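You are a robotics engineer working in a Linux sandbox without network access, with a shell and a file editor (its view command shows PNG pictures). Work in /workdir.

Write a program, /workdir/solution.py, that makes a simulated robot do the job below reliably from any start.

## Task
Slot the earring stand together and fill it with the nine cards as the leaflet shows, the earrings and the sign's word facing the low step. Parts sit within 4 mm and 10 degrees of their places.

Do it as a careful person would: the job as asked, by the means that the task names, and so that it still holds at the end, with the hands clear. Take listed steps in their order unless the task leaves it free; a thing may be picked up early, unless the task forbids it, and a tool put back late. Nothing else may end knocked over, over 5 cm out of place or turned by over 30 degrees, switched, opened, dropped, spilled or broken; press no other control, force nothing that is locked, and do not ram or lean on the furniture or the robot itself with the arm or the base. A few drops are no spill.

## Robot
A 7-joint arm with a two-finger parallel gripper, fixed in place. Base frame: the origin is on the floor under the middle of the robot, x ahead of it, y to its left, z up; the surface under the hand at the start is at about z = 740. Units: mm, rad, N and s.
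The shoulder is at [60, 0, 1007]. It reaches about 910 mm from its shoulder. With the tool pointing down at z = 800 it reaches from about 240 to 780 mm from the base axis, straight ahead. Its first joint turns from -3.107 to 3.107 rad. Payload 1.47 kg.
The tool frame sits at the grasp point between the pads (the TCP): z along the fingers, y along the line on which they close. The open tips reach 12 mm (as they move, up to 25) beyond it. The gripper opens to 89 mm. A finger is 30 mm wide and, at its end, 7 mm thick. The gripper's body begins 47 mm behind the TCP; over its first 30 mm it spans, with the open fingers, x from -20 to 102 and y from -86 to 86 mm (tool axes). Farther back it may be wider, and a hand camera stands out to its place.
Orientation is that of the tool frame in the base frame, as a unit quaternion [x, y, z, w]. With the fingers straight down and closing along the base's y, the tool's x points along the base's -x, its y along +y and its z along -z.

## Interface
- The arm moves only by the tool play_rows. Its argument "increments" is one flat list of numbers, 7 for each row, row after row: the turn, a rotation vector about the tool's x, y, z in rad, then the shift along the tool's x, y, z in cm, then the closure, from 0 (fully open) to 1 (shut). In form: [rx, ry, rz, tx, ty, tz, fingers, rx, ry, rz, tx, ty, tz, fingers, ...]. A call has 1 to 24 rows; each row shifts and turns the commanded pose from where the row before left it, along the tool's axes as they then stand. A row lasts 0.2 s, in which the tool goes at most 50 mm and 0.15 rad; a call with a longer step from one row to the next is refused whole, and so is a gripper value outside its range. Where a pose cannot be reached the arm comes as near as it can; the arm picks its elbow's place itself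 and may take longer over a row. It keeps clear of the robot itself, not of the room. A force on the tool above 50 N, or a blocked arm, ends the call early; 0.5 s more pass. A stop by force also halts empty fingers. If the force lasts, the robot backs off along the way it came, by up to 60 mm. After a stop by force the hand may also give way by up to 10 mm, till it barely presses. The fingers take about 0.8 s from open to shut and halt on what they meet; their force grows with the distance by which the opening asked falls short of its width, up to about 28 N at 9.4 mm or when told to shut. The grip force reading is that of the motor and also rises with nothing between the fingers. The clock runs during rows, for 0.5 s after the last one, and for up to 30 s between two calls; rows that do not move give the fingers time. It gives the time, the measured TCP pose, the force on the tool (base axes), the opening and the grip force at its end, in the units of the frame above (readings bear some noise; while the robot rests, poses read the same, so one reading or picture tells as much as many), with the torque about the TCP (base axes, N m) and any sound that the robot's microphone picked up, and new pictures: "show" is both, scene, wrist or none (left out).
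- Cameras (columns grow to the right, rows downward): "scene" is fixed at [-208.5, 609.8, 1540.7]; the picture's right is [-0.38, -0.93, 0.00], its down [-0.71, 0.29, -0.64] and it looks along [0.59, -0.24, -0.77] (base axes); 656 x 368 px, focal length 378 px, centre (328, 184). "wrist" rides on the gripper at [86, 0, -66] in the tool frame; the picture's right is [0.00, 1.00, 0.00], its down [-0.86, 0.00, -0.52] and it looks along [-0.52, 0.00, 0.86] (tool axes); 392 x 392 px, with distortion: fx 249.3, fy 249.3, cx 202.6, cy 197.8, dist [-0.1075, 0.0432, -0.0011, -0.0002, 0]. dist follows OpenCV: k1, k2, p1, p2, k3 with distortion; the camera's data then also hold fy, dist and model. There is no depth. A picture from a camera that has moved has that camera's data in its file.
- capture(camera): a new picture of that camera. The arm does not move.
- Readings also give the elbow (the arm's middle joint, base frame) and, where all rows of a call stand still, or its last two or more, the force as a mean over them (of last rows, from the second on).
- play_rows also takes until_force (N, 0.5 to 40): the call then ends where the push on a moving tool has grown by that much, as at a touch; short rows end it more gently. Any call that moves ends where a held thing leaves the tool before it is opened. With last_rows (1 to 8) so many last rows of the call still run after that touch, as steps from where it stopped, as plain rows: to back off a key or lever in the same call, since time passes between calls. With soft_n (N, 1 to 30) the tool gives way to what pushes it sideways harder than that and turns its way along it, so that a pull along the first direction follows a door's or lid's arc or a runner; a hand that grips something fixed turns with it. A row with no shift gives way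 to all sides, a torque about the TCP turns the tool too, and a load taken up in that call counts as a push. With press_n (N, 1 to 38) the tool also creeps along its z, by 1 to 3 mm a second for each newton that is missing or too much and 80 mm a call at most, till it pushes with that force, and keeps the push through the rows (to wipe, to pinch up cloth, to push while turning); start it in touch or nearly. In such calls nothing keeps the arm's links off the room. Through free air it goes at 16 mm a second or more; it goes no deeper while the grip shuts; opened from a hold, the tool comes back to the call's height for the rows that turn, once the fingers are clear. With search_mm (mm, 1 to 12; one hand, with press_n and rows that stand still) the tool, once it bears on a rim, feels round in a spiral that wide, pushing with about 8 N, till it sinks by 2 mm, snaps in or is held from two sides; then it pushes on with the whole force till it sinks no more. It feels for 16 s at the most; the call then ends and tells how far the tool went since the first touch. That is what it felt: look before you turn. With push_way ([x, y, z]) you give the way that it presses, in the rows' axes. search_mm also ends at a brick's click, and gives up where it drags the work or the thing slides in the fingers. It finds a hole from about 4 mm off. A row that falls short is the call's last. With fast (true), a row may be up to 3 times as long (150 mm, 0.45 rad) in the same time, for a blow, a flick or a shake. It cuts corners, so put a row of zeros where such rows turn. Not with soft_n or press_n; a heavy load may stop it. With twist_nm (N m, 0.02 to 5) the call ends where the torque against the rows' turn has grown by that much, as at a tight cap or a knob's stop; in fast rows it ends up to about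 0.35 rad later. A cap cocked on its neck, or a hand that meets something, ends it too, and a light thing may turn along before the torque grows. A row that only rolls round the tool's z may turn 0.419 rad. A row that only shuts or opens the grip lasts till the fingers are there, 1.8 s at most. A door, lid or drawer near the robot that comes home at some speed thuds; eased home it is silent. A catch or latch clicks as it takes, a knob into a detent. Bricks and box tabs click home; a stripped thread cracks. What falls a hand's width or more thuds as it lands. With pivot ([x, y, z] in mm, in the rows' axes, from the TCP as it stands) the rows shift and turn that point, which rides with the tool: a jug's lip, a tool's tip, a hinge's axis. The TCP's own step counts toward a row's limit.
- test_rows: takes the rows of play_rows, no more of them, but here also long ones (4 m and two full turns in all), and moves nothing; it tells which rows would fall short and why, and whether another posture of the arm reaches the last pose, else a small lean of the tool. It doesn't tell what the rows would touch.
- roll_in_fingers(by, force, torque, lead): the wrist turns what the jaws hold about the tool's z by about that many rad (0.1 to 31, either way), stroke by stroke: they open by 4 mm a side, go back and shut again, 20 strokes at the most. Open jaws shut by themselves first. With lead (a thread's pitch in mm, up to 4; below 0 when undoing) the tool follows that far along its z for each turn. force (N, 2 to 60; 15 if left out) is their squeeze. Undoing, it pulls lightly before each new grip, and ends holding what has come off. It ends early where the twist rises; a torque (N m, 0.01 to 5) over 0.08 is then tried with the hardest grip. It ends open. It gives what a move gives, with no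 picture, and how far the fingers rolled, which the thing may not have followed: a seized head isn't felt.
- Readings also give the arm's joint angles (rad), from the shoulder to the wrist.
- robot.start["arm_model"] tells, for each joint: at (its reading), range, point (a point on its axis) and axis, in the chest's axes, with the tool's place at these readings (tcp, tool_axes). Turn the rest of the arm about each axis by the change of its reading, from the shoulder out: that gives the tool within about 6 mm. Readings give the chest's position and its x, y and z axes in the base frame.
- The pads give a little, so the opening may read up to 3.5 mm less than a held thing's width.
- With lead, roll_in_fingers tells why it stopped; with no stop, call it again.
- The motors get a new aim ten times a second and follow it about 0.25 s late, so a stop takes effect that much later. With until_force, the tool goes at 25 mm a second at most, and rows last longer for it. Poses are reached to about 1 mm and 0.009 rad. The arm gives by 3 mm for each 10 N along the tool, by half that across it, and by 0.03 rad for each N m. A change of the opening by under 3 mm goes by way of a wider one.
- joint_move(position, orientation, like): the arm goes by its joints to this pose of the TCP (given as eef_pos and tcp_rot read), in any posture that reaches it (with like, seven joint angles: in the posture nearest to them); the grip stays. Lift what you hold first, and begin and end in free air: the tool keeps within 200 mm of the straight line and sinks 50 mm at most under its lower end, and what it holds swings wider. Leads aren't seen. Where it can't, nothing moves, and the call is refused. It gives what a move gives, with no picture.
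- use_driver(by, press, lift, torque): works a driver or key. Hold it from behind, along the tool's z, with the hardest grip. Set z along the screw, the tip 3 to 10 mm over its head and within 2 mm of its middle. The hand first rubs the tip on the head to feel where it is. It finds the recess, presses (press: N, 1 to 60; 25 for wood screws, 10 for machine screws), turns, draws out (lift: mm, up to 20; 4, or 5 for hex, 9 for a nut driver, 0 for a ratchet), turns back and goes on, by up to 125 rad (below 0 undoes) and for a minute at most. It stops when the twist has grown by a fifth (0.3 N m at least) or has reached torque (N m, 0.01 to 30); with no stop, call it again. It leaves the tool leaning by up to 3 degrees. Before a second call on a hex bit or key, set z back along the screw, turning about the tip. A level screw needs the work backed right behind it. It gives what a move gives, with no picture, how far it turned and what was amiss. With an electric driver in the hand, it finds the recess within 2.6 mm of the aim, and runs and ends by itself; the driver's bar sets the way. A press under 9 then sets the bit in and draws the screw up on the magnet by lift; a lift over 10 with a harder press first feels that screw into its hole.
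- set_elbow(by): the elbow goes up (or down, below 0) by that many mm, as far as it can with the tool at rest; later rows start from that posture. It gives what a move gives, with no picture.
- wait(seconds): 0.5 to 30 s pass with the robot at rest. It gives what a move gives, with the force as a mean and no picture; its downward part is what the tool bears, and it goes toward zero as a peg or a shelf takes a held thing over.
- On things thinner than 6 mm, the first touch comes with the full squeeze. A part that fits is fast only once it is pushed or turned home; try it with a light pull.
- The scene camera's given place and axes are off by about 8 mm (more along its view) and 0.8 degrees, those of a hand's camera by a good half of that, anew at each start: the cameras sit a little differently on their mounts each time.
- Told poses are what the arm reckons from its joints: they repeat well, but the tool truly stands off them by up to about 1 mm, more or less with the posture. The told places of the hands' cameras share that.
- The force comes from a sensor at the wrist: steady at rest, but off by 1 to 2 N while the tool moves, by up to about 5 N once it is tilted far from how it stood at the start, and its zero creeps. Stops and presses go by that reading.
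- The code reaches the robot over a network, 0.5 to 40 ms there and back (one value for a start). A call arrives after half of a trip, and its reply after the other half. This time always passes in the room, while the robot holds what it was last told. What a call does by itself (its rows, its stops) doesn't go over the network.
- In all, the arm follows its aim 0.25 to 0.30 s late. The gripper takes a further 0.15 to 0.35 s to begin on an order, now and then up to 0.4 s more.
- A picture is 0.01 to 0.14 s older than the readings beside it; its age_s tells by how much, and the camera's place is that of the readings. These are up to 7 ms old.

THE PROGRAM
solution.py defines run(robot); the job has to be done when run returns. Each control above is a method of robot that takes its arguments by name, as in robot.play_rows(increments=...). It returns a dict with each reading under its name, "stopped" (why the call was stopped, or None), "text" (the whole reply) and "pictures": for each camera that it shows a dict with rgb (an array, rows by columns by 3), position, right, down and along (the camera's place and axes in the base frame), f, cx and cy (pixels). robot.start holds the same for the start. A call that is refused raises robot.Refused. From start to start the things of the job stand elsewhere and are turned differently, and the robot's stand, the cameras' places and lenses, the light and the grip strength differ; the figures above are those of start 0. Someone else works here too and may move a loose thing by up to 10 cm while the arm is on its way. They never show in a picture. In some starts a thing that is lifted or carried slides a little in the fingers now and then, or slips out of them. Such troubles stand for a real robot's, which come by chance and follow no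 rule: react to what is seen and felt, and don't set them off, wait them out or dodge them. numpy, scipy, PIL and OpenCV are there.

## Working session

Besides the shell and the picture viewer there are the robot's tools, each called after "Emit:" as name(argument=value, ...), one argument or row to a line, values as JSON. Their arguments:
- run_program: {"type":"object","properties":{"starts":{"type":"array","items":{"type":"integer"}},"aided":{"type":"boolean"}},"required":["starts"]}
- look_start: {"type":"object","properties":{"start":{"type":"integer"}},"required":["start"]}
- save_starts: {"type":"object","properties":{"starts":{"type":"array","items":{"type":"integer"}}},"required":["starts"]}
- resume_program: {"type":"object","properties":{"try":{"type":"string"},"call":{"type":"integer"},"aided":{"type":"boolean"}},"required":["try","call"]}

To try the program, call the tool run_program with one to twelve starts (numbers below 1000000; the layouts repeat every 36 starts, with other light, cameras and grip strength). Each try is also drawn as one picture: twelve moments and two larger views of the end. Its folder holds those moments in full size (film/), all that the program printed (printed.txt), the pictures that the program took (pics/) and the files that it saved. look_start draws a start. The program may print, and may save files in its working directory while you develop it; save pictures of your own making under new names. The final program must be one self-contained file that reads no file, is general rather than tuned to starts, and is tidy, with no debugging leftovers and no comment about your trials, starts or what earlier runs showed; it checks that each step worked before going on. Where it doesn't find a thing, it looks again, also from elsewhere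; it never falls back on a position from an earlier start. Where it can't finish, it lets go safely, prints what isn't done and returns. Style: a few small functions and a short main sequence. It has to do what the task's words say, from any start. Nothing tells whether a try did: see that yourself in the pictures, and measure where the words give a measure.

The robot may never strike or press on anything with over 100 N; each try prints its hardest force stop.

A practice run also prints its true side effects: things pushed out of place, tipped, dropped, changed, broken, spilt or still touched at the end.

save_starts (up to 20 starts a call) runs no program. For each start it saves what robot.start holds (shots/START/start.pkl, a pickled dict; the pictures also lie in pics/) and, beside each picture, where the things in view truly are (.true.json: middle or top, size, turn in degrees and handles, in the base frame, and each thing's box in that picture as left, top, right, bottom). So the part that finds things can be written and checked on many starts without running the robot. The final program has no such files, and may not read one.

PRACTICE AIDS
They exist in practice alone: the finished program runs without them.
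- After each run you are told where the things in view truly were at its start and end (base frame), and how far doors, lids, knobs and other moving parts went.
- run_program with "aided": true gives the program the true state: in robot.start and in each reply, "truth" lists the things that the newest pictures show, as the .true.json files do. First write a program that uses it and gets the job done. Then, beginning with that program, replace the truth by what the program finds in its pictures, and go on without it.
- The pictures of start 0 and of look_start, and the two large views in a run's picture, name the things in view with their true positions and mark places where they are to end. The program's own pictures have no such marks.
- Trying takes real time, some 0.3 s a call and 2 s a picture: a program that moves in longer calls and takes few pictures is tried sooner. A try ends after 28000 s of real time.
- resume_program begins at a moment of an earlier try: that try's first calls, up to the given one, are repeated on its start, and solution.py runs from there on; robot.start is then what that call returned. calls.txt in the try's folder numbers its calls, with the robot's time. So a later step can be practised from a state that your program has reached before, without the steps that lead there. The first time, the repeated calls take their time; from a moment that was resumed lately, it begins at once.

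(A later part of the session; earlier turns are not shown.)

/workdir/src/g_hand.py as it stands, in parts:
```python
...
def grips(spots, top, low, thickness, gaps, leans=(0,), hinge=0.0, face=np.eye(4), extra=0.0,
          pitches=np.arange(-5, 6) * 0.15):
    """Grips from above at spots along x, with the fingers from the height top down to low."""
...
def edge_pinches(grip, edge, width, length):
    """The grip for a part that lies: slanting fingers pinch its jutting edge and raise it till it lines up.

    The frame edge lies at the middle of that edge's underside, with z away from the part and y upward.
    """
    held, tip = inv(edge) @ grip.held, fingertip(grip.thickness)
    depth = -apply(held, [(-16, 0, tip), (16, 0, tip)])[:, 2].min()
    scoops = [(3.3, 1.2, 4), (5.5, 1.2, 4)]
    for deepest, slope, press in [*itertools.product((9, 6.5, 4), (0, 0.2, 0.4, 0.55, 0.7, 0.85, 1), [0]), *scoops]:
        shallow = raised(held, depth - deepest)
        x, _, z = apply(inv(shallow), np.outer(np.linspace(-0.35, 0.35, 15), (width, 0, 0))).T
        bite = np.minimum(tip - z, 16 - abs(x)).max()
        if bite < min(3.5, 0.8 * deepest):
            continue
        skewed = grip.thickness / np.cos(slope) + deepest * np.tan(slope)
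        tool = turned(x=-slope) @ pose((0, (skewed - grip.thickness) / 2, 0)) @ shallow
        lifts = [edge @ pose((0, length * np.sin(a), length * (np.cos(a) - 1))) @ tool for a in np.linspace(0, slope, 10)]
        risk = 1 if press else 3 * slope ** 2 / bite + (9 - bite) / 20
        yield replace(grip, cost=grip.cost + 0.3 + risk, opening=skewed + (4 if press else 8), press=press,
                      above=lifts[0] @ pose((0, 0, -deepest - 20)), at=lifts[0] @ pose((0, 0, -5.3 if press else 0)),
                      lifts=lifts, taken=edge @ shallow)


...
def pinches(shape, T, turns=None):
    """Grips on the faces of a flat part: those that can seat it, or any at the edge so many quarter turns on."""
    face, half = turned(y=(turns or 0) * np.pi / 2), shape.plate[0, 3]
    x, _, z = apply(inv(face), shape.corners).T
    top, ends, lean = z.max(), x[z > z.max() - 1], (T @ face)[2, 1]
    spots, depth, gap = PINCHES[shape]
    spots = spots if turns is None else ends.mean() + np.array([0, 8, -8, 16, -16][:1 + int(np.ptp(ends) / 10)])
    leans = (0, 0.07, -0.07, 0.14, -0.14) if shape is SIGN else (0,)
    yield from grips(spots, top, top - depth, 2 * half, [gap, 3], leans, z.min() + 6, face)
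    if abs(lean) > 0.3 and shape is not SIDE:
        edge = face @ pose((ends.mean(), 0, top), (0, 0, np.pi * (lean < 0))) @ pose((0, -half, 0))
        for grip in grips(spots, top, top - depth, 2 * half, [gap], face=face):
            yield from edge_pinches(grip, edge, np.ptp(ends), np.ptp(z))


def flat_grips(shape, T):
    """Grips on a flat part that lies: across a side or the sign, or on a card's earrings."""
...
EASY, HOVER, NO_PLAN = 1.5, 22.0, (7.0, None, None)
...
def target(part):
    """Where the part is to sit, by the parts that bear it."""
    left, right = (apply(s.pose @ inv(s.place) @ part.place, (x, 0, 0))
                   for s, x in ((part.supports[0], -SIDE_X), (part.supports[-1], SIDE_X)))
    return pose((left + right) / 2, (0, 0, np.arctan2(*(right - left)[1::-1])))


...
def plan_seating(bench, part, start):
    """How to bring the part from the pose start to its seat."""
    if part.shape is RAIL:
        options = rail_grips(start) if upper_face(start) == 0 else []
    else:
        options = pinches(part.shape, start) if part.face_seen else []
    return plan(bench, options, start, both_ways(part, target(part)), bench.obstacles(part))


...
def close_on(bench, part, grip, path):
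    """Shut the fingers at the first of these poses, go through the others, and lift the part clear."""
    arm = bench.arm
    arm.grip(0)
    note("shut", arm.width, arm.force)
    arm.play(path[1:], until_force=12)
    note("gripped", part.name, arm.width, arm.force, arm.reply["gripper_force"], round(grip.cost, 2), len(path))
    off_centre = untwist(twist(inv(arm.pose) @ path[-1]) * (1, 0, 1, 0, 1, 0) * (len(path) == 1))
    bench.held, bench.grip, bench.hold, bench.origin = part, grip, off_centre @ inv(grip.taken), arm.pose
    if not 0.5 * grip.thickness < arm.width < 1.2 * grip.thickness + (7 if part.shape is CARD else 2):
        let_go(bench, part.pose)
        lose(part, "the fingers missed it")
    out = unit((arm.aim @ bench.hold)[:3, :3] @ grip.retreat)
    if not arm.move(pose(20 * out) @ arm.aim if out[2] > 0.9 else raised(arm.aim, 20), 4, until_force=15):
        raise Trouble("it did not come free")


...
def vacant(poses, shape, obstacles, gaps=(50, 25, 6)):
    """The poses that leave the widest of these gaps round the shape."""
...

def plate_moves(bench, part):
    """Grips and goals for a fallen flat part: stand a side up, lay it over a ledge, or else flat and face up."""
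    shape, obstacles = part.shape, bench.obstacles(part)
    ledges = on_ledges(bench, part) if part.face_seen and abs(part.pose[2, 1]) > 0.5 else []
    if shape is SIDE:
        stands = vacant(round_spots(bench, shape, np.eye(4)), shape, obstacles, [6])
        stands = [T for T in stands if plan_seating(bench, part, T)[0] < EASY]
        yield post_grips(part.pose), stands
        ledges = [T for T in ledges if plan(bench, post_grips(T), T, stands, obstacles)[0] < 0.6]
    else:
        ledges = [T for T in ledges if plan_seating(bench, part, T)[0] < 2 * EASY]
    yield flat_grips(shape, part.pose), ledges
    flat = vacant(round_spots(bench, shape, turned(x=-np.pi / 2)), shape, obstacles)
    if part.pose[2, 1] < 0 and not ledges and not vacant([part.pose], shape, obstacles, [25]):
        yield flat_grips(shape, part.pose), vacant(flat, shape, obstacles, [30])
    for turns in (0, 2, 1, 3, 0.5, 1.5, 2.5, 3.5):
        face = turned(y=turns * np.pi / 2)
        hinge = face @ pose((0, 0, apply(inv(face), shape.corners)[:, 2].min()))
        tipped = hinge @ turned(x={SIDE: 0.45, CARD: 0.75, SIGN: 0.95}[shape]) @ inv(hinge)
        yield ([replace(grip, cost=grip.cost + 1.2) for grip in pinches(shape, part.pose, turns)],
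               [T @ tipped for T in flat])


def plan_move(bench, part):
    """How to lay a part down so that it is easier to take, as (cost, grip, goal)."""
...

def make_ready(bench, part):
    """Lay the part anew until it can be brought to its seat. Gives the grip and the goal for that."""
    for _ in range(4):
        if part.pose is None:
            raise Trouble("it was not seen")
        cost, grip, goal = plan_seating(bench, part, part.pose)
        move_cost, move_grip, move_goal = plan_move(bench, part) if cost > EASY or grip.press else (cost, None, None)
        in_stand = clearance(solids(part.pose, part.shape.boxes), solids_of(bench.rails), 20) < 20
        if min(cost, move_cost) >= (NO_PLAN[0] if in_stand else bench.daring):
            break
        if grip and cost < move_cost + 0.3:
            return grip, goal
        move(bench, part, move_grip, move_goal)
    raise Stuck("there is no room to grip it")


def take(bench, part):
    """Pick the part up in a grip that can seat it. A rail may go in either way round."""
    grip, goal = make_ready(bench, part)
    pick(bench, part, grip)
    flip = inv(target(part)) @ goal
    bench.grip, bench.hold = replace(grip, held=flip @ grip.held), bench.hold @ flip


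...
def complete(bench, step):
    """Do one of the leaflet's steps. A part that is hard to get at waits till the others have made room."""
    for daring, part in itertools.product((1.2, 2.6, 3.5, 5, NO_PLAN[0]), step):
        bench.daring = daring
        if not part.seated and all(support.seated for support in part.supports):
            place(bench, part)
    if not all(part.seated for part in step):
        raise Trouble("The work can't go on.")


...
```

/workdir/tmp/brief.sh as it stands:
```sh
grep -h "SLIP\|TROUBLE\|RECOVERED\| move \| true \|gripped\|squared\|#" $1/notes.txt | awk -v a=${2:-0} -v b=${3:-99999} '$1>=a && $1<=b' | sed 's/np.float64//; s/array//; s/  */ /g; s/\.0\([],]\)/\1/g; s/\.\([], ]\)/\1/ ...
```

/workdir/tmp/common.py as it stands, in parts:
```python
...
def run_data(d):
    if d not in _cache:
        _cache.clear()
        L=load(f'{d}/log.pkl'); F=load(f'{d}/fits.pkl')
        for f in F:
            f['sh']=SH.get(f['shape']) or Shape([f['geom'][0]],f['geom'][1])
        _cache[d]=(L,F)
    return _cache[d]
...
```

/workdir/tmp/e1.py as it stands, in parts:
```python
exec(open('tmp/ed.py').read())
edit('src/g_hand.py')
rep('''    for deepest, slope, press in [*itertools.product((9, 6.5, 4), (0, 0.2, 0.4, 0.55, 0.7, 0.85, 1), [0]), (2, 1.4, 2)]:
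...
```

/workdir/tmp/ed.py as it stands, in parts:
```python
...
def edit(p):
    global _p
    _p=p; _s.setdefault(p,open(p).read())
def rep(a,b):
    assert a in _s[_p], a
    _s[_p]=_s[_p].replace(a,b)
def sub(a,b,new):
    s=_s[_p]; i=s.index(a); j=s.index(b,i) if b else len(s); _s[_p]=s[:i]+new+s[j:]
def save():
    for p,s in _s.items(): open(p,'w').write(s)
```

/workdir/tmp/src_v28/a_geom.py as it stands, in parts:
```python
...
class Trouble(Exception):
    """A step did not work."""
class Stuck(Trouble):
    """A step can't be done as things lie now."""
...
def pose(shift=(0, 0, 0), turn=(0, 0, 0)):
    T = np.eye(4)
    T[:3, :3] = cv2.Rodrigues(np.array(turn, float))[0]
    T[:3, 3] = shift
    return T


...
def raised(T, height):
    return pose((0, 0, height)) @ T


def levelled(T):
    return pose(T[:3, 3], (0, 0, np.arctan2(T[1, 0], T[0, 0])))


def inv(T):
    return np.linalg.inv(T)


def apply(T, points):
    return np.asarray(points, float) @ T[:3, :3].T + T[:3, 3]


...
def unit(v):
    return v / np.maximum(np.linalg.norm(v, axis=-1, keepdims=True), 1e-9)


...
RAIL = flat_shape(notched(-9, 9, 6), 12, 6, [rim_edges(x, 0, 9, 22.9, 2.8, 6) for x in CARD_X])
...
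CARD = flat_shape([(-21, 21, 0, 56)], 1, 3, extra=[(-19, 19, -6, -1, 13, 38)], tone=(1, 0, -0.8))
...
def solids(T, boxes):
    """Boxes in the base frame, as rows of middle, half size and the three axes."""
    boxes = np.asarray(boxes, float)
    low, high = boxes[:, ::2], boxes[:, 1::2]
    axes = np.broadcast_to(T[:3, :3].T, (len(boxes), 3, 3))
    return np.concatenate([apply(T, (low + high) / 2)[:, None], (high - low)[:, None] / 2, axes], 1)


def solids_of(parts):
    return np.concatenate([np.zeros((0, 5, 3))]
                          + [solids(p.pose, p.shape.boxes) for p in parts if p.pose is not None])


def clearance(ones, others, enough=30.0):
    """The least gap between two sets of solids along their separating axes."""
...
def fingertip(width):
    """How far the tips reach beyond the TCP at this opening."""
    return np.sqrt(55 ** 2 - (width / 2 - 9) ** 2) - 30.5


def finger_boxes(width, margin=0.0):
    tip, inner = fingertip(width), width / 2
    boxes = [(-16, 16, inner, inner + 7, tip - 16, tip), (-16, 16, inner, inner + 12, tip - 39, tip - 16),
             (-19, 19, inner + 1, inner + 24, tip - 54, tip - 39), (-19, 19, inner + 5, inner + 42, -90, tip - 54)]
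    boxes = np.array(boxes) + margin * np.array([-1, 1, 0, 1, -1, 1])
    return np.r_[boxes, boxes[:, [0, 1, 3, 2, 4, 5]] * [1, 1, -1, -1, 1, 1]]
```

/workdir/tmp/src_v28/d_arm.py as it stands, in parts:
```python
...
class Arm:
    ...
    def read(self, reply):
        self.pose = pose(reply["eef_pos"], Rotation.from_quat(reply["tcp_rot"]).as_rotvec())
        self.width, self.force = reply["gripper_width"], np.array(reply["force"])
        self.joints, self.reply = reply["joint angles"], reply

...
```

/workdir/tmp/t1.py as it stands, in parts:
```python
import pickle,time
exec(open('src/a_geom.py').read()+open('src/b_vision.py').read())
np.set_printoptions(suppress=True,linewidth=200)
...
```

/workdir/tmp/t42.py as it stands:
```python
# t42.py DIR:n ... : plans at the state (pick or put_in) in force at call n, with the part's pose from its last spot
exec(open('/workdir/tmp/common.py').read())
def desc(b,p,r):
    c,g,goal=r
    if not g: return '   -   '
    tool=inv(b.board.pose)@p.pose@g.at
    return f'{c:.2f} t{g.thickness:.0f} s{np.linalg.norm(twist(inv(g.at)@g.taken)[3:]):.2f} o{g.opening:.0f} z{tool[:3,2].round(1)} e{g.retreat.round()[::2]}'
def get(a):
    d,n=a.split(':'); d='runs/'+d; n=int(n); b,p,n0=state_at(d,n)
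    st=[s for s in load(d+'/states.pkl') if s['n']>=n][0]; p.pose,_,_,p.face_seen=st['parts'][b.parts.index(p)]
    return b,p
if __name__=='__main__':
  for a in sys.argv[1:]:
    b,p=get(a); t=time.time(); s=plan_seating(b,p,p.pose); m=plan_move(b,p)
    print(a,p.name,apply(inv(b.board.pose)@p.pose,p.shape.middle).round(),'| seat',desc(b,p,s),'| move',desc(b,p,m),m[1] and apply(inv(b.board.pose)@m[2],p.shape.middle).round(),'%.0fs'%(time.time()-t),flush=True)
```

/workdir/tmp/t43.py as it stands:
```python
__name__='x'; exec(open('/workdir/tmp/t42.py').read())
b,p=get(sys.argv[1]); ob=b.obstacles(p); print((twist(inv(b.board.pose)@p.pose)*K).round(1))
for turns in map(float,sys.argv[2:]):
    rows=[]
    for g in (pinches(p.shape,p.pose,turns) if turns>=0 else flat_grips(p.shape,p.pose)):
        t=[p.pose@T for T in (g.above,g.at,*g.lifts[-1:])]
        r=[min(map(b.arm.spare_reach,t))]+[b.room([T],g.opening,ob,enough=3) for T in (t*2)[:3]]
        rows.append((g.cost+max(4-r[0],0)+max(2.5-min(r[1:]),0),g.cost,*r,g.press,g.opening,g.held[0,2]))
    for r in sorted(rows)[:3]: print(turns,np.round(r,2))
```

```bash
cd /workdir; for d in runs/039_*; do echo == $d; sh tmp/brief.sh $d; done
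```

```text
== runs/039_start107
63 TROUBLE the fingers met something
92 RECOVERED low rail 34
112 gripped top rail 23.9 1.04 1
145 # play_rows 351.1 ['heard: thud']
146 SLIP teal disc 4 18 0.0
146 TROUBLE it slipped out
163 true teal disc [([-179, -67, 11], 90)] seen (([-180, -66, 15]), 90, (1.0))
163 TROUBLE there is no room to grip it
245 SLIP red bar 0 27 0.0
245 TROUBLE it slipped out
262 true red bar [([-312, -102, 32], 11)] seen (([-312, -100, 33]), 11, (0.19))
281 RECOVERED red bar 43
306 true teal disc [([-179, -66, 11], 90)] seen (([-179, -67, 15]), 89, (1.0))
306 TROUBLE there is no room to grip it
316 true teal disc [([-179, -66, 11], 90)] seen (([-179, -67, 15]), 90, (1.0))
316 move teal disc 2.89 2.0 10 [ 221 -111 15 -98 2 -68]
327 gripped teal disc 2.1 2.89 11
345 true teal disc [([246, -94, 2], 90)] seen (([246, -95, 1]), 90, (-1.0))
345 move teal disc 0.04 22 0 [ 290 30 15 0 -127 127]
366 true teal disc [([291, 3, 16], 90)] seen (([290, 3, 14]), 92, (-1.0))
366 move teal disc 0.11 22 0 [ 200 30 15 0 -127 127]
387 true teal disc [([201, 3, 16], 90)] seen (([201, 2, 15]), 91, (-1.0))
387 move teal disc 0.04 22 0 [ 290 30 15 0 -127 127]
407 true teal disc [([290, 3, 16], 90)] seen (([289, 2, 15]), 91, (-1.0))
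407 TROUBLE there is no room to grip it
417 true teal disc [([290, 3, 16], 90)] seen (([289, 3, 15]), 91, (-1.0))
417 move teal disc 0.04 22 0 [ 200 30 15 0 -127 127]
437 true teal disc [([199, 3, 16], 90)] seen (([199, 2, 15]), 91, (-1.0))
437 move teal disc 0.04 22 0 [ 290 30 15 0 -127 127]
457 true teal disc [([290, 3, 16], 90)] seen (([289, 3, 15]), 91, (-1.0))
457 move teal disc 0.04 22 0 [ 200 30 15 0 -127 127]
477 true teal disc [([199, 3, 16], 90)] seen (([199, 2, 14]), 92, (-1.0))
477 move teal disc 0.04 22 0 [ 290 30 15 0 -127 127]
497 true teal disc [([290, 3, 16], 90)] seen (([290, 3, 15]), 91, (-1.0))
497 TROUBLE there is no room to grip it
507 true teal disc [([290, 3, 16], 90)] seen (([290, 2, 15]), 91, (-1.0))
507 move teal disc 0.04 22 0 [ 200 30 15 0 -127 127]
527 true teal disc [([200, 3, 16], 90)] seen (([200, 2, 15]), 91, (-1.0))
527 move teal disc 0.04 22 0 [ 290 30 15 0 -127 127]
549 true teal disc [([289, 3, 16], 90)] seen (([289, 2, 15]), 91, (-1.0))
549 move teal disc 0.04 22 0 [ 200 30 15 0 -127 127]
571 true teal disc [([200, 3, 16], 90)] seen (([199, 2, 15]), 91, (-1.0))
571 move teal disc 0.04 22 0 [ 290 30 15 0 -127 127]
591 true teal disc [([289, 3, 16], 90)] seen (([289, 2, 15]), 92, (-1.0))
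591 TROUBLE there is no room to grip it
592 TROUBLE The work can't go on.
605 SLIP sign 11 23 0.0
605 TROUBLE it slipped out
621 true sign [([-132, 112, 1], 90)] seen (([-141, 45, 1]), 90, (-1.0))
621 TROUBLE there is no room to grip it
632 true sign [([-132, 112, 1], 90)] seen (([-141, 45, 2]), 90, (-1.0))
632 move sign 1.28 42 0 [ 245 92 16 0 -127 127]
640 gripped sign 42.0 1.28 1
655 true sign [([313, 71, 13], 90)] seen (([312, 70, 13]), 91, (-0.97))
655 move sign 0.12 42 0 [ 245 92 16 0 -127 127]
678 true sign [([245, 71, 15], 90)] seen (([244, 71, 16]), 91, (-1.0))
685 gripped sign 4.0 1.13 11
692 squared [ 0.7 0.8 -1 ]
711 RECOVERED sign 117
== runs/039_start72
99 RECOVERED middle rail 23
123 # play_rows 300.2 ['heard: thud']
124 SLIP yellow disc 7 24 0.0
124 TROUBLE it slipped out
141 true yellow disc [([-202, -142, 22], 37)] seen (([-202, -139, 24]), 37, (0.6))
141 TROUBLE there is no room to grip it
206 # play_rows 492.8 ['heard: thud']
207 SLIP teal drop 7 22 0.0
207 TROUBLE it slipped out
222 true teal drop [([-260, -42, 41], 6)] seen (([-42, 32, 21]), 103, (0.97))
222 TROUBLE there is no room to grip it
230 TROUBLE the fingers met something
247 true teal bar [([-250, -48, 32], 11)] seen (([-250, -45, 33]), 11, (0.19))
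269 squared [ 0.3 -0.1 -0.6]
294 squared [0.3 0.6 0.1]
318 squared [ 1.2 0.1 -0 ]
342 squared [-0.7 -0.4 0.1]
358 TROUBLE it did not go in
378 true teal bar [([246, -129, 3], 90)] seen (([ 236, -118, 13]), 80, (0.99))
378 TROUBLE there is no room to grip it
422 true yellow disc [([-51, 23, 20], 90)] seen None
444 true yellow disc [([-51, 23, 20], 90)] seen None
455 true yellow disc [([-51, 23, 20], 90)] seen (([ 247, -128, 6]), 90, (1.0))
455 TROUBLE there is no room to grip it
464 true teal drop [([236, -119, 10], 101)] seen (([-51, 27, 27]), 96, (0.99))
464 TROUBLE there is no room to grip it
474 true teal bar [([246, -129, 3], 90)] seen (([ 237, -118, 13]), 80, (0.98))
474 move teal bar 1.84 2.0 10 [ -28 -130 1 -37 37 -84]
483 gripped teal bar 2.0 1.84 11
496 true teal bar [([246, -122, 3], 90)] seen (([ -0, -129, 0]), 91, (-1.0))
496 move teal bar 0.41 22 0 [ 200 30 15 0 -127 127]
507 TROUBLE the fingers missed it
528 true teal bar [([246, -122, 3], 90)] seen (([ -9, -125, 1]), 90, (-1.0))
528 move teal bar 0.41 22 0 [ 200 30 15 0 -127 127]
552 true teal bar [([246, -122, 3], 90)] seen (([202, 2, 14]), 90, (-1.0))
561 gripped teal bar 2.0 1.13 11
568 squared [ 0.2 0.1 -1.8]
571 gripped teal bar 2.0 1.13 1
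580 RECOVERED teal bar 264
590 true yellow disc [([-51, 23, 20], 90)] seen (([ 247, -121, 6]), 90, (1.0))
590 move yellow disc 2.54 2.0 10 [ 239 -123 15 -85 -34 -34]
599 gripped yellow disc 2.0 2.54 11
613 true yellow disc [([-51, 23, 20], 90)] seen None
613 TROUBLE it was not seen
632 true yellow disc [([-51, 23, 20], 90)] seen None
643 true yellow disc [([-51, 23, 20], 90)] seen None
654 true yellow disc [([-51, 23, 20], 90)] seen None
654 TROUBLE it was not found
665 true teal drop [([55, 27, 138], 9)] seen (([-51, 26, 26]), 96, (0.99))
665 TROUBLE there is no room to grip it
666 TROUBLE CAP
689 true yellow disc [([-51, 23, 20], 90)] seen (([-51, 25, 24]), 91, (1.0))
689 TROUBLE there is no room to grip it
699 true teal drop [([55, 27, 138], 9)] seen None
719 true teal drop [([55, 27, 138], 9)] seen (([ 54, 31, 141]), 9, (0.16))
739 RECOVERED teal drop 89
739 TROUBLE CAP
748 true yellow disc [([-51, 23, 20], 90)] seen (([-51, 25, 23]), 92, (1.0))
748 TROUBLE there is no room to grip it
749 TROUBLE CAP
750 TROUBLE The work can't go on.
761 # play_rows 2123.2 ['heard: thud']
762 SLIP sign 6 10 0.0
764 TROUBLE it slipped out
779 true sign [([-229, 39, 20], 0)] seen (([-208, 38, 25]), 12, (0.19))
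800 TROUBLE it does not sit in its place
817 true sign [([-21, 63, 112], 56)] seen (([-20, 64, 112]), 56, (-0.0))
817 move sign 1.24 4.0 0 [ 21 -172 60 -48 28 28]
825 gripped sign 4.1 1.24 1
841 true sign [([14, -167, 1], 90)] seen (([ 15, -166, 1]), 91, (-1.0))
841 move sign 0.05 42 0 [ 245 92 16 0 -127 127]
862 true sign [([246, 71, 15], 90)] seen (([246, 72, 16]), 90, (-1.0))
862 TROUBLE there is no room to grip it
872 true sign [([246, 71, 15], 90)] seen (([247, 72, 16]), 91, (-1.0))
879 gripped sign 4.1 1.13 11
886 squared [ 0.9 1 -1 ]
904 RECOVERED sign 151
925 TROUBLE it was not seen
936 TROUBLE it was not seen
951 TROUBLE it was not seen
967 true yellow disc [([-51, 23, 20], 90)] seen (([-50, 25, 20]), 101, (0.98))
967 TROUBLE there is no room to grip it
983 TROUBLE it was not seen
995 TROUBLE it was not seen
1007 TROUBLE it was not seen
1016 true yellow disc [([-51, 23, 20], 90)] seen (([-50, 25, 20]), 100, (0.99))
1016 TROUBLE there is no room to grip it
1030 TROUBLE it was not seen
1047 TROUBLE it was not seen
1059 TROUBLE it was not seen
1067 true yellow disc [([-51, 23, 20], 90)] seen (([-50, 25, 20]), 99, (0.99))
1067 TROUBLE there is no room to grip it
1082 TROUBLE it was not seen
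1099 TROUBLE it was not seen
1111 TROUBLE it was not seen
1120 true yellow disc [([-51, 23, 20], 90)] seen (([-50, 25, 20]), 98, (0.99))
1120 TROUBLE there is no room to grip it
1134 TROUBLE it was not seen
1146 TROUBLE it was not seen
1159 move top rail 2.31 24 0 [ 0 -125 10 0 0 0]
1164 # play_rows 3490.7 ['heard: thud']
1165 TROUBLE it has been moved
1175 true yellow disc [([-52, 24, 20], 90)] seen (([-51, 25, 23]), 91, (1.0))
1175 TROUBLE there is no room to grip it
1176 TROUBLE The work can't go on.
== runs/039_start73
74 TROUBLE it has been moved
103 RECOVERED middle rail 31
109 move top rail 0.44 24 0 [ 0 -150 10 0 0 -0]
127 true top rail [([-2, -9, 76], 0), ([-1, -150, 8], 0), ([-1, -54, 42], 0)] seen (([ 1, -150, 9]), 0, (0.0))
142 RECOVERED top rail 39
181 SLIP red disc 1 19 0.0
181 TROUBLE it slipped out
198 true red disc [([-251, -102, 32], 11)] seen (([-251, -99, 34]), 11, (0.19))
213 RECOVERED red disc 39
248 # play_rows 600.6 ['heard: thud']
249 SLIP teal drop 7 22 0.0
249 TROUBLE it slipped out
264 true teal drop [([-263, -41, 40], 7)] seen (([-263, -38, 42]), 8, (0.14))
264 TROUBLE there is no room to grip it
265 TROUBLE there is no room to grip it
308 true teal drop [([-263, -41, 40], 8)] seen (([-263, -38, 42]), 8, (0.14))
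308 move teal drop 1.91 2.0 0 [214 -98 11 -26 59 -59]
316 gripped teal drop 2.0 1.91 1
331 true teal drop [([242, -90, 3], 90)] seen (([242, -90, 2]), 90, (-1.0))
331 move teal drop 0.04 22 0 [ 290 30 15 0 -127 127]
354 true teal drop [([289, 1, 17], 90)] seen (([290, 1, 16]), 90, (-1.0))
354 move teal drop 0.04 22 0 [ 200 30 15 0 -127 127]
374 true teal drop [([200, 1, 17], 90)] seen (([201, 1, 16]), 90, (-1.0))
374 move teal drop 0.04 22 0 [ 290 30 15 0 -127 127]
394 true teal drop [([289, 1, 17], 90)] seen (([290, 2, 16]), 90, (-1.0))
394 TROUBLE there is no room to grip it
422 true teal drop [([289, 1, 17], 90)] seen (([290, 2, 16]), 90, (-1.0))
422 move teal drop 0.04 22 0 [ 200 30 15 0 -127 127]
442 true teal drop [([200, 1, 17], 90)] seen (([200, 2, 16]), 90, (-1.0))
442 move teal drop 0.04 22 0 [ 290 30 15 0 -127 127]
462 true teal drop [([290, 1, 17], 90)] seen (([290, 1, 16]), 90, (-1.0))
462 move teal drop 0.04 22 0 [ 200 30 15 0 -127 127]
482 true teal drop [([199, 1, 17], 90)] seen (([200, 1, 16]), 90, (-1.0))
482 move teal drop 0.04 22 0 [ 290 30 15 0 -127 127]
502 true teal drop [([288, 1, 17], 90)] seen (([289, 1, 16]), 90, (-1.0))
502 TROUBLE there is no room to grip it
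512 true teal drop [([288, 1, 17], 90)] seen (([289, 1, 16]), 90, (-1.0))
512 move teal drop 0.04 22 0 [ 200 30 15 0 -127 127]
532 true teal drop [([200, 1, 17], 90)] seen (([201, 1, 16]), 90, (-1.0))
532 move teal drop 0.04 22 0 [ 290 30 15 0 -127 127]
552 true teal drop [([289, 1, 17], 90)] seen (([290, 1, 16]), 90, (-1.0))
552 move teal drop 0.04 22 0 [ 200 30 15 0 -127 127]
572 true teal drop [([198, 1, 17], 90)] seen (([200, 1, 16]), 90, (-1.0))
572 move teal drop 0.04 22 0 [ 290 30 15 0 -127 127]
592 true teal drop [([289, 1, 17], 90)] seen (([290, 2, 16]), 90, (-1.0))
592 TROUBLE there is no room to grip it
593 TROUBLE CAP
594 TROUBLE The work can't go on.
598 TROUBLE there is no room to grip it
608 gripped sign 4.0 1.44 1
611 SLIP sign 10 23 0.0
611 TROUBLE it slipped out
626 true sign [([-191, 65, 17], 90)] seen (([-190, 66, 17]), 91, (-1.0))
626 move sign 2.13 4.0 10 [ 0 -133 36 -144 -0 -0]
635 gripped sign 4.0 2.13 11
653 true sign [([-4, -132, 1], 90)] seen (([ -3, -131, 1]), 90, (-1.0))
653 TROUBLE there is no room to grip it
663 true sign [([-4, -132, 1], 90)] seen (([ -3, -131, 1]), 89, (-1.0))
663 move sign 1.44 42 0 [ 245 -116 2 -90 -0 -0]
669 gripped sign 42.0 1.44 1
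683 true sign [([244, -96, 1], 90)] seen (([246, -96, 1]), 91, (-1.0))
683 move sign 0.12 42 0 [ 245 -116 2 -90 -0 -0]
704 true sign [([244, -94, 1], 90)] seen (([246, -94, 1]), 89, (-1.0))
704 move sign 0.12 42 0 [ 245 -116 2 -90 -0 -0]
725 true sign [([244, -95, 1], 90)] seen (([246, -94, 1]), 91, (-1.0))
725 move sign 0.12 42 0 [ 245 -116 2 -90 -0 -0]
746 true sign [([244, -95, 1], 90)] seen (([245, -94, 1]), 90, (-1.0))
746 TROUBLE there is no room to grip it
756 true sign [([244, -95, 1], 90)] seen (([245, -94, 1]), 89, (-1.0))
756 move sign 0.12 42 0 [ 245 -116 2 -90 -0 -0]
777 true sign [([244, -95, 1], 90)] seen (([245, -95, 1]), 90, (-1.0))
777 move sign 0.11 42 0 [ 245 -116 2 -90 -0 -0]
798 true sign [([244, -95, 1], 90)] seen (([245, -95, 1]), 90, (-1.0))
798 move sign 0.11 42 0 [ 245 -116 2 -90 -0 -0]
819 true sign [([244, -95, 1], 90)] seen (([245, -95, 1]), 90, (-1.0))
819 move sign 0.11 42 0 [ 245 -116 2 -90 -0 -0]
842 true sign [([244, -95, 1], 90)] seen (([245, -95, 1]), 90, (-1.0))
842 TROUBLE there is no room to grip it
843 TROUBLE CAP
844 TROUBLE The work can't go on.
== runs/039_start99
62 TROUBLE the fingers met something
92 RECOVERED low rail 36
97 TROUBLE the fingers met something
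117 TROUBLE the fingers met something
138 TROUBLE the fingers met something
158 TROUBLE the fingers met something
179 TROUBLE the fingers met something
210 RECOVERED middle rail 113
237 SLIP yellow disc 5 24 0.0
237 TROUBLE it slipped out
255 true yellow disc [([-255, -149, 39], 19)] seen (([-256, -148, 41]), 161, (0.33))
255 TROUBLE there is no room to grip it
337 # play_rows 870.7 ['heard: thud']
338 SLIP teal bar 5 24 0.0
338 TROUBLE it slipped out
353 true teal bar [([-248, -73, 15], 81)] seen (([-248, -73, 19]), 98, (0.99))
353 TROUBLE there is no room to grip it
376 # play_rows 975.2 ['stopped in row 6: the held thing left the tool
376 TROUBLE it did not come free
394 true yellow bar [([-250, -185, 0], 115)] seen (([-250, -187, 4]), 115, (0.91))
394 TROUBLE there is no room to grip it
405 true yellow disc [([-253, -156, 17], 75)] seen (([-254, -155, 21]), 75, (0.97))
405 move yellow disc 1.7 2.0 10 [221 -75 11 -2 71 -98]
413 gripped yellow disc 2.0 1.7 11
430 true yellow disc [([242, -96, 2], 90)] seen (([243, -97, 1]), 89, (-1.0))
430 move yellow disc 0.04 22 0 [ 290 30 15 0 -127 127]
450 true yellow disc [([291, 3, 16], 90)] seen (([290, 3, 15]), 90, (-1.0))
450 move yellow disc 0.04 22 0 [ 200 30 15 0 -127 127]
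470 true yellow disc [([200, 3, 16], 90)] seen (([199, 2, 15]), 90, (-1.0))
470 move yellow disc 0.04 22 0 [ 290 30 15 0 -127 127]
490 true yellow disc [([291, 3, 16], 90)] seen (([290, 3, 15]), 90, (-1.0))
490 TROUBLE there is no room to grip it
499 true teal bar [([-248, -73, 15], 81)] seen (([-248, -73, 19]), 82, (0.99))
499 move teal bar 2.54 2.0 10 [217 -95 1 -37 37 -84]
509 gripped teal bar 2.0 2.54 11
526 true teal bar [([246, -97, 3], 90)] seen (([245, -98, 1]), 90, (-1.0))
526 move teal bar 0.04 22 0 [ 200 30 15 0 -127 127]
547 true teal bar [([201, 0, 17], 90)] seen (([201, -1, 15]), 90, (-1.0))
554 gripped teal bar 2.0 1.13 11
561 squared [ 0.1 0.3 -0.4]
564 gripped teal bar 2.0 1.13 1
573 RECOVERED teal bar 104
584 true yellow bar [([-251, -190, -2], 117)] seen (([-250, -191, 1]), 116, (0.9))
584 move yellow bar 2.54 2.0 10 [261 -71 15 -88 -91 126]
595 gripped yellow bar 2.0 2.54 11
614 true yellow bar [([247, -95, 3], 90)] seen (([247, -96, 1]), 90, (-1.0))
614 move yellow bar 0.11 22 0 [ 200 30 15 0 -127 127]
635 true yellow bar [([199, -1, 17], 90)] seen (([199, -2, 15]), 91, (-1.0))
642 gripped yellow bar 2.0 1.31 11
649 squared [ 0.5 0.2 -0.8]
652 gripped yellow bar 2.0 1.31 1
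662 RECOVERED yellow bar 109
672 true yellow disc [([291, 3, 16], 90)] seen (([290, 3, 15]), 90, (-1.0))
672 move yellow disc 0.04 22 0 [ 200 30 15 0 -127 127]
692 true yellow disc [([200, 3, 16], 90)] seen (([200, 2, 15]), 90, (-1.0))
692 move yellow disc 0.04 22 0 [ 290 30 15 0 -127 127]
712 true yellow disc [([290, 4, 16], 90)] seen (([289, 3, 15]), 91, (-1.0))
712 move yellow disc 0.04 22 0 [ 200 30 15 0 -127 127]
732 true yellow disc [([200, 3, 16], 90)] seen (([199, 2, 15]), 91, (-1.0))
732 move yellow disc 0.04 22 0 [ 290 30 15 0 -127 127]
752 true yellow disc [([290, 4, 16], 90)] seen (([290, 3, 15]), 90, (-1.0))
752 TROUBLE there is no room to grip it
762 true yellow disc [([290, 4, 16], 90)] seen (([290, 3, 15]), 90, (-1.0))
762 move yellow disc 0.04 22 0 [ 200 30 15 0 -127 127]
782 true yellow disc [([200, 3, 16], 90)] seen (([200, 2, 15]), 91, (-1.0))
782 move yellow disc 0.04 22 0 [ 290 30 15 0 -127 127]
802 true yellow disc [([290, 4, 16], 90)] seen (([289, 2, 15]), 90, (-1.0))
802 move yellow disc 0.04 22 0 [ 200 30 15 0 -127 127]
822 true yellow disc [([200, 3, 16], 90)] seen (([200, 2, 15]), 91, (-1.0))
822 move yellow disc 0.04 22 0 [ 290 30 15 0 -127 127]
842 true yellow disc [([291, 3, 16], 90)] seen (([290, 2, 15]), 90, (-1.0))
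842 TROUBLE there is no room to grip it
843 TROUBLE CAP
844 TROUBLE The work can't go on.
848 TROUBLE there is no room to grip it
859 # play_rows 2381.7 ['heard: thud']
860 SLIP sign 5 23 0.0
860 TROUBLE it slipped out
875 true sign [([-231, 10, 1], 90)] seen (([-232, 9, 2]), 90, (1.0))
875 TROUBLE there is no room to grip it
884 true sign [([-231, 10, 1], 90)] seen (([-232, 9, 2]), 90, (1.0))
884 TROUBLE there is no room to grip it
895 true sign [([-231, 10, 1], 90)] seen (([-232, 9, 2]), 90, (1.0))
895 TROUBLE there is no room to grip it
904 true sign [([-231, 10, 1], 90)] seen (([-232, 9, 2]), 90, (1.0))
904 TROUBLE there is no room to grip it
905 TROUBLE The work can't go on.
```

```bash
cd /workdir && sed -i 's/for turns in map(float,sys.argv\[2:\]):/for turns in map(eval,sys.argv[2:]):/; s/if turns>=0 else/if turns!=-1 else/' tmp/t43.py; OMP_NUM_THREADS=1 python tmp/t43.py 039_start107:366 None; OMP_NUM_THREADS=1 python tmp/t42.py 039_start107:366 039_start99:547;  grep "gripped teal bar" runs/039_start72/notes.txt | head -2; awk '$1>=55 && $1<=210' runs/039_start99/notes.txt | grep -v "push\|STAND\|SIDE\|board\|BOARD\|[0-9] rail" | cut -c1-110
```

```text
[ 289.9   30.8   14.7   -0.2 -129.4  125.1]
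None [  1.34   1.34 126.77   3.     3.     3.     4.    18.01   0.  ]
None [  1.34   1.34 126.77   3.     3.     3.     4.    18.01   0.  ]
None [  1.34   1.34 129.19   3.     3.     3.     4.    23.67   0.  ]
039_start107:366 teal disc [290.   3.  14.] | seat 2.96 t2 s0.85 o16 z[ 0.   0.7 -0.7] e[ 0. 40.] | move 0.15 t22 s0.00 o38 z[-0.1  0.  -1. ] e[0. 0.] [200.   2.  15.] 1s
039_start99:547 teal bar [201.  -1.  15.] | seat 1.34 t2 s0.85 o16 z[ 0.   0.7 -0.7] e[ 0. 40.] | move 2.41 t2 s0.85 o16 z[-0.5  0.5 -0.7] e[-28.  28.] [238. -88.  25.] 5s
257 gripped teal bar 7.2 [0.6 1.5 0.6] 19.7 0.04 1
272 gripped teal bar 6.4 [-0.4  0.4  0.3] 19.6 0.04 1
55 check right side 0.7 [-0.6 -0.1  0.1 -0.4 -0.3 -0.2]
59   fit pick RAIL 0.75 [ 0.3 -0.2 -0.3 -0.  -0.   0.1]
62 TROUBLE the fingers met something
76 inspect 0.75 [ 0.1  0.3 -0.8 -2.1  0.6  0.3] 0
79   fit pick RAIL 0.82 [-0.3  0.3  0.5 -0.   0.  -0. ]
82 shut 24.1 [0.2 0.1 0.4]
82 gripped low rail 24.1 [0.2 0.1 0.4] 27.7 0.11 1
86   held truth low rail [ 0.2  0.  -1.7] 0 0.1
86 hold low rail 0.68 0.68 [-0.9 -0.4 -0.3 -0.   0.1 -0.1]
88 inserted low rail (0, 0) 0.6 [ 0.3 -0.1  0.9]
92 check low rail 0.71 [-0.2  0.2  0.2  0.4  0.  -0. ]
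92 RECOVERED low rail 36
94   fit pick RAIL 0.78 [-0.   0.1 -0.1 -0.   0.1 -0.1]
97 TROUBLE the fingers met something
110 inspect 0.78 [-0.1 -0.1 -0.2  0.   0.  -0.1] 0
114   fit pick RAIL 0.83 [ 0.1  0.2  0.1  0.   0.1 -0. ]
117 TROUBLE the fingers met something
132 inspect 0.78 [-0.1 -0.  -0.5  0.   0.   0. ] 0
135   fit pick RAIL 0.75 [ 0.6 -0.1  0.3  0.   0.1 -0.1]
138 TROUBLE the fingers met something
152 inspect 0.78 [ 0.  -0.1 -0.3  0.   0.  -0. ] 0
155   fit pick RAIL 0.79 [ 0.5 -0.6  0.1 -0.   0.  -0. ]
158 TROUBLE the fingers met something
172 inspect 0.77 [-0.1 -0.  -0.6  0.   0.  -0. ] 0
176   fit pick RAIL 0.74 [ 0.   0.2  0.5 -0.   0.  -0.1]
179 TROUBLE the fingers met something
194 inspect 0.81 [-0.   0.9  0.6  0.   0.   0.2] 0
198   fit pick RAIL 0.77 [-0.4  0.3  0.   0.   0.  -0.1]
201 shut 24.1 [ 0.1 -0.1  0.9]
201 gripped middle rail 24.1 [ 0.1 -0.1  0.9] 27.9 0.44 1
204   held truth middle rail [ 0.4  0.1 -1. ] 0 0.3
204 hold middle rail 0.68 0.68 [ 0.3 -0.3 -0.2 -0.  -0.  -0. ]
206 inserted middle rail (0, 0) 0.1 [ 0.  -0.1  0.7]
210 check middle rail 0.76 [ 0.3  0.2 -0.   0.7  0.  -0.1]
210 RECOVERED middle rail 113
```

```bash
cd /workdir && cat > tmp/t45.py <<'EOF'
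exec(open('/workdir/tmp/common.py').read())
for d in sys.argv[1:]:
    ns=[int(l.split()[0]) for l in open(d+'/notes.txt') if 'fingers met' in l]
    if not ns: continue
    L,F=run_data(d)
    for n in ns:
        f=[f for f in F if f['n']<n and f['who']=='pick'][-1]; B=inv(f['board'])
        out=[]
        for j in (n-2,n-1):
            r=L[j][2]; T=pose(r['eef_pos'],Rotation.from_quat(r['tcp_rot']).as_rotvec()); w=r['gripper_width']
            out.append((apply(inv(f['T'])@T,(0,0,fingertip(w))).round(1).tolist(),r['force']))
        print(d[5:],n,f['shape'],apply(B@f['T'],(0,0,0)).round(),'w',w,'ax',(inv(f['T'])@T)[:3,2].round(2),out[0][1],out[1],(r['stopped'] or r['text'][:90])[:60],len(L[n-1][1]['increments'])//7)
EOF
OMP_NUM_THREADS=1 python tmp/t45.py runs/039_* runs/034_* runs/032_*
```

```text
039_start107 63 RAIL [ -28. -108.   10.] w 35.9 ax [-0.  0. -1.] [0.0, 0.0, 0.3] ([-0.3, 0.6, 0.3], [-0.2, -0.5, 0.6]) stopped in row 9: the force on the tool changed by as much a 9
039_start72 230 CARD [-250.  -40.    6.] w 17.7 ax [-0. -0. -1.] [0.0, 0.6, 0.5] ([0.0, 0.1, 62.7], [-0.1, 0.4, 0.9]) stopped in row 4: the force on the tool changed by as much a 9
039_start99 62 RAIL [ 311. -119.    9.] w 36.0 ax [-0. -0. -1.] [0.5, 0.0, 0.2] ([-0.3, 0.3, 1.0], [0.5, -0.3, 0.9]) stopped in row 8: the force on the tool changed by as much a 9
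039_start99 97 RAIL [ 311. -118.    9.] w 36.5 ax [-0.  0. -1.] [0.3, -0.2, 0.3] ([-0.4, 0.0, 1.0], [0.0, -0.1, 1.5]) stopped in row 9: the force on the tool changed by as much a 9
039_start99 117 RAIL [ 311. -118.    9.] w 35.7 ax [-0.15 -0.   -0.99] [0.0, 0.0, 0.4] ([18.9, 0.3, 1.0], [0.3, 0.3, 1.0]) stopped in row 9: the force on the tool changed by as much a 9
039_start99 138 RAIL [ 311. -119.    9.] w 35.7 ax [-0.15  0.   -0.99] [0.1, -0.3, 0.7] ([18.3, 0.5, 1.4], [0.0, -0.2, 1.0]) stopped in row 9: the force on the tool changed by as much a 9
039_start99 158 RAIL [ 311. -119.    9.] w 35.7 ax [-0. -0. -1.] [0.1, 0.0, 0.6] ([-17.9, 0.0, 0.9], [-0.2, -0.4, 1.3]) stopped in row 8: the force on the tool changed by as much a 9
039_start99 179 RAIL [ 311. -118.    9.] w 31.3 ax [-0.15  0.   -0.99] [0.0, -0.4, 0.5] ([-17.9, 0.6, 0.9], [-0.4, -0.2, 1.1]) stopped in row 9: the force on the tool changed by as much a 9
034_start135 87 RAIL [ 311. -117.   10.] w 36.4 ax [ 0. -0. -1.] [0.0, -0.1, 0.2] ([0.4, 0.5, 0.5], [0.2, -0.6, 0.8]) stopped in row 9: the force on the tool changed by as much a 9
034_start70 272 CARD [-266.  -34.   14.] w 18.2 ax [-0.  0. -1.] [0.0, -0.2, 0.1] ([-0.0, 1.1, 47.6], [0.1, 0.0, 0.8]) stopped in row 9: the force on the tool changed by as much a 9
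032_start116 100 RAIL [268. -71.   9.] w 31.2 ax [ 0.  0. -1.] [-0.2, -0.1, 0.2] ([0.5, 0.1, 0.3], [-0.3, -0.4, 0.7]) stopped in row 9: the force on the tool changed by as much a 9
032_start116 119 RAIL [268. -72.   9.] w 31.2 ax [-0.   -0.01 -1.  ] [0.0, -0.1, 0.1] ([0.1, 0.7, 0.2], [0.1, -0.2, 0.8]) stopped in row 9: the force on the tool changed by as much a 9
032_start116 142 RAIL [ 245. -107.    9.] w 30.8 ax [-0.  0. -1.] [0.0, -0.1, 0.3] ([0.0, 0.5, 0.5], [0.1, 0.0, 0.9]) stopped in row 8: the force on the tool changed by as much a 9
032_start116 149 RAIL [268. -71.   9.] w 36.0 ax [ 0.15 -0.   -0.99] [0.0, 0.0, 0.3] ([-18.4, 0.5, 0.8], [0.0, 0.1, 1.1]) stopped in row 9: the force on the tool changed by as much a 9
```

```bash
cd /workdir && python - <<'EOF'
exec(open('tmp/ed.py').read())
edit('src/a_geom.py')
rep("(-16, 16, inner, inner + 7, tip - 16, tip), (-16, 16, inner, inner + 12, tip - 39, tip - 16)","(-16, 16, inner, inner + 7, tip - 8, tip), (-16, 16, inner, inner + 12.5, tip - 39, tip - 8)")
save()
edit('src/g_hand.py')
rep("opening=skewed + (4 if press else 8)","opening=skewed + (4 if press else 6.5)")
rep("for grip in grips(spots, top, top - depth, 2 * half, [gap], face=face):","for grip in grips(spots, top, top - depth, 2 * half, [3], face=face):")
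rep("        options = pinches(part.shape, start) if part.face_seen else []","        options = pinches(part.shape, start)")
rep("""    if not 0.5 * grip.thickness < arm.width < 1.2 * grip.thickness + (7 if part.shape is CARD else 2):
""","""    earrings = part.shape is CARD and unit(grip.retreat)[2] < 0.9
    if not 0.5 * grip.thickness < arm.width < 1.2 * grip.thickness + (7 if earrings else 1.3):
""")
rep("""        ledges = [T for T in ledges if plan_seating(bench, part, T)[0] < 2 * EASY]
    yield flat_grips(shape, part.pose), ledges
""","""        ledges = [T for T in ledges if plan_seating(bench, part, T)[1]]
    yield dearer(flat_grips(shape, part.pose), 1), ledges
""")
rep("""    if part.pose[2, 1] < 0 and not ledges and not vacant([part.pose], shape, obstacles, [25]):
        yield flat_grips(shape, part.pose), vacant(flat, shape, obstacles, [30])
""","")
rep("""        yield ([replace(grip, cost=grip.cost + 1.2) for grip in pinches(shape, part.pose, turns)],
               [T @ tipped for T in flat])
""","""        yield dearer(pinches(shape, part.pose, turns), 1.2), [T @ tipped for T in flat]
""")
rep("""def plate_moves(bench, part):""","""def dearer(options, extra):
    return [replace(grip, cost=grip.cost + extra) for grip in options]


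def plate_moves(bench, part):""")
sub("def make_ready","def take",'''def make_ready(bench, part):
    """Lay the part anew until it can be brought to its seat. Gives the grip and the goal for that."""
    least, possible, _ = plan_seating(bench, part, target(part))
    for moves in range(4 if possible else 0):
        if part.pose is None:
            raise Trouble("it was not seen")
        cost, grip, goal = plan_seating(bench, part, part.pose) if part.face_seen else NO_PLAN
        cost = cost - least - 0.6 * moves if grip else np.inf
        move_cost, move_grip, move_goal = plan_move(bench, part) if cost > EASY - 0.3 else NO_PLAN
        waits = clearance(solids(part.pose, part.shape.boxes), solids_of(bench.rails), 20) == 20
        if not (grip or move_grip) or waits and min(cost, move_cost - EASY) > bench.daring:
            break
        if cost < move_cost + 0.2:
            return grip, goal
        move(bench, part, move_grip, move_goal)
    raise Stuck("there is no room to grip it")


''')
rep("(1.2, 2.6, 3.5, 5, NO_PLAN[0]), step","(1.2, 2.2, 3.5, 7), step")
save()
EOF
cat > tmp/t46.py <<'EOF'
# chain of plans from logged falls, as if each move came out as planned: t46.py DIR:n ...
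__name__='x'; exec(open('/workdir/tmp/t42.py').read())
def move(b,p,g,goal):
    print('   move',desc(b,p,(g.cost,g,goal)),apply(inv(b.board.pose)@goal,p.shape.middle).round(),flush=True)
    if p.shape is RAIL: p.pose=raised(levelled(goal),761-goal[2,3]); return
    if g.thickness<10:
        c=apply(goal,p.shape.middle); R=Rotation.align_vectors([(0,0,-1)],[goal[:3,1]])[0].as_rotvec()
        goal=pose((c[0],c[1],752.5+p.shape.plate[0,3]),R)@pose(-c)@goal
    p.pose,p.face_seen=raised(goal,-0.7),True
for a in sys.argv[1:]:
    b,p=get(a); t=time.time(); print(a,p.name,apply(inv(b.board.pose)@p.pose,p.shape.middle).round())
    for q in b.cards:
        if q is not p and q.pose is not None and apply(inv(b.board.pose),q.pose[:3,3])[0]>150: q.pose=None
    for b.daring in (1.2,7):
        try:
            g,goal=make_ready(b,p); print('   seat',desc(b,p,(g.cost,g,goal)),'%.0fs'%(time.time()-t),flush=True); break
        except Stuck: print('   stuck',b.daring,'%.0fs'%(time.time()-t))
EOF
export OMP_NUM_THREADS=1; python tmp/t46.py 039_start107:163 039_start107:316 039_start73:264 039_start73:626 039_start73:598 > tmp/o1.txt 2>&1 & python tmp/t46.py 039_start99:255 039_start99:353 039_start99:875 039_start72:141 039_start72:689 034_start135:806 039_start99:110; wait; cat tmp/o1.txt
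```

```text
039_start99:255 yellow disc [-256. -148.   41.]
   move 1.24 t2 s0.00 o18 z[-0.   0.3 -0.9] e[  0. -40.] [237. -95.  20.]
   move 1.04 t22 s0.00 o38 z[ 0. -0. -1.] e[0. 0.] [290.   2.  15.]
   seat 1.13 t2 s0.85 o14 z[-0.   0.7 -0.8] e[ 0. 40.] 7s
039_start99:353 teal bar [-248.  -73.   19.]
   move 2.54 t2 s1.20 o18 z[-0.4 -0.1 -0.9] e[-40.  -0.] [251. -95.  15.]
   move 1.04 t22 s0.00 o38 z[-0.  0. -1.] e[0. 0.] [290.   2.  15.]
   seat 1.13 t2 s0.85 o14 z[-0.   0.7 -0.8] e[ 0. 40.] 11s
039_start99:875 sign [-232.    8.    2.]
   stuck 1.2 14s
   stuck 7 27s
039_start72:141 yellow disc [-202. -139.   24.]
   stuck 1.2 6s
   move 2.41 t2 s0.55 o13 z[ 0.3  0.1 -0.9] e[ 0. 40.] [237. -95.  20.]
   move 1.04 t22 s0.00 o38 z[ 0. -0. -1.] e[0. 0.] [290.   2.  15.]
   seat 1.13 t2 s0.85 o14 z[-0.   0.7 -0.8] e[ 0. 40.] 18s
039_start72:689 yellow disc [-51.  25.  24.]
   stuck 1.2 6s
   stuck 7 13s
034_start135:806 sign [-231.   31.    8.]
   move 1.78 t42 s0.37 o58 z[-0.4 -0.  -0.9] e[0. 0.] [245.  27.  16.]
   seat 1.73 t4 s1.00 o24 z[ 0.4  0.5 -0.8] e[ 0. 52.] 14s
039_start99:110 middle rail [ 311. -118.    9.]
   seat 0.44 t24 s0.00 o32 z[ 0. -0. -1.] e[ 0. 27.] 0s
039_start107:163 teal disc [-180.  -66.   15.]
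   stuck 1.2 7s
   move 2.89 t2 s1.20 o24 z[ 0.4  0.3 -0.9] e[-40.  -0.] [241. -91.  15.]
   move 1.04 t22 s0.00 o38 z[ 0.  0. -1.] e[0. 0.] [290.   2.  15.]
   seat 1.13 t2 s0.85 o14 z[-0.   0.7 -0.8] e[ 0. 40.] 20s
039_start107:316 teal disc [-179.  -67.   15.]
   stuck 1.2 7s
   move 2.89 t2 s1.20 o24 z[ 0.3  0.3 -0.9] e[40.  0.] [241. -91.  15.]
   move 1.04 t22 s0.00 o38 z[ 0. -0. -1.] e[0. 0.] [290.   2.  15.]
   seat 1.13 t2 s0.85 o14 z[-0.   0.7 -0.8] e[ 0. 40.] 21s
039_start73:264 teal drop [-263.  -38.   42.]
   move 1.91 t2 s0.00 o18 z[ 0.   0.1 -1. ] e[-28.  28.] [ 238. -102.   25.]
   move 1.04 t22 s0.00 o38 z[ 0. -0. -1.] e[0. 0.] [290.   2.  15.]
   seat 1.13 t2 s0.85 o14 z[-0.   0.7 -0.8] e[ 0. 40.] 7s
039_start73:626 sign [-189.   61.   17.]
   move 2.00 t4 s0.85 o20 z[-0.1  0.6 -0.8] e[  0. -52.] [   0. -124.   24.]
   stuck 1.2 23s
   stuck 7 36s
039_start73:598 sign [-241.   66.   15.]
   seat 1.44 t4 s0.07 o24 z[-0.6  0.1 -0.8] e[ 0. 52.] 0s
```

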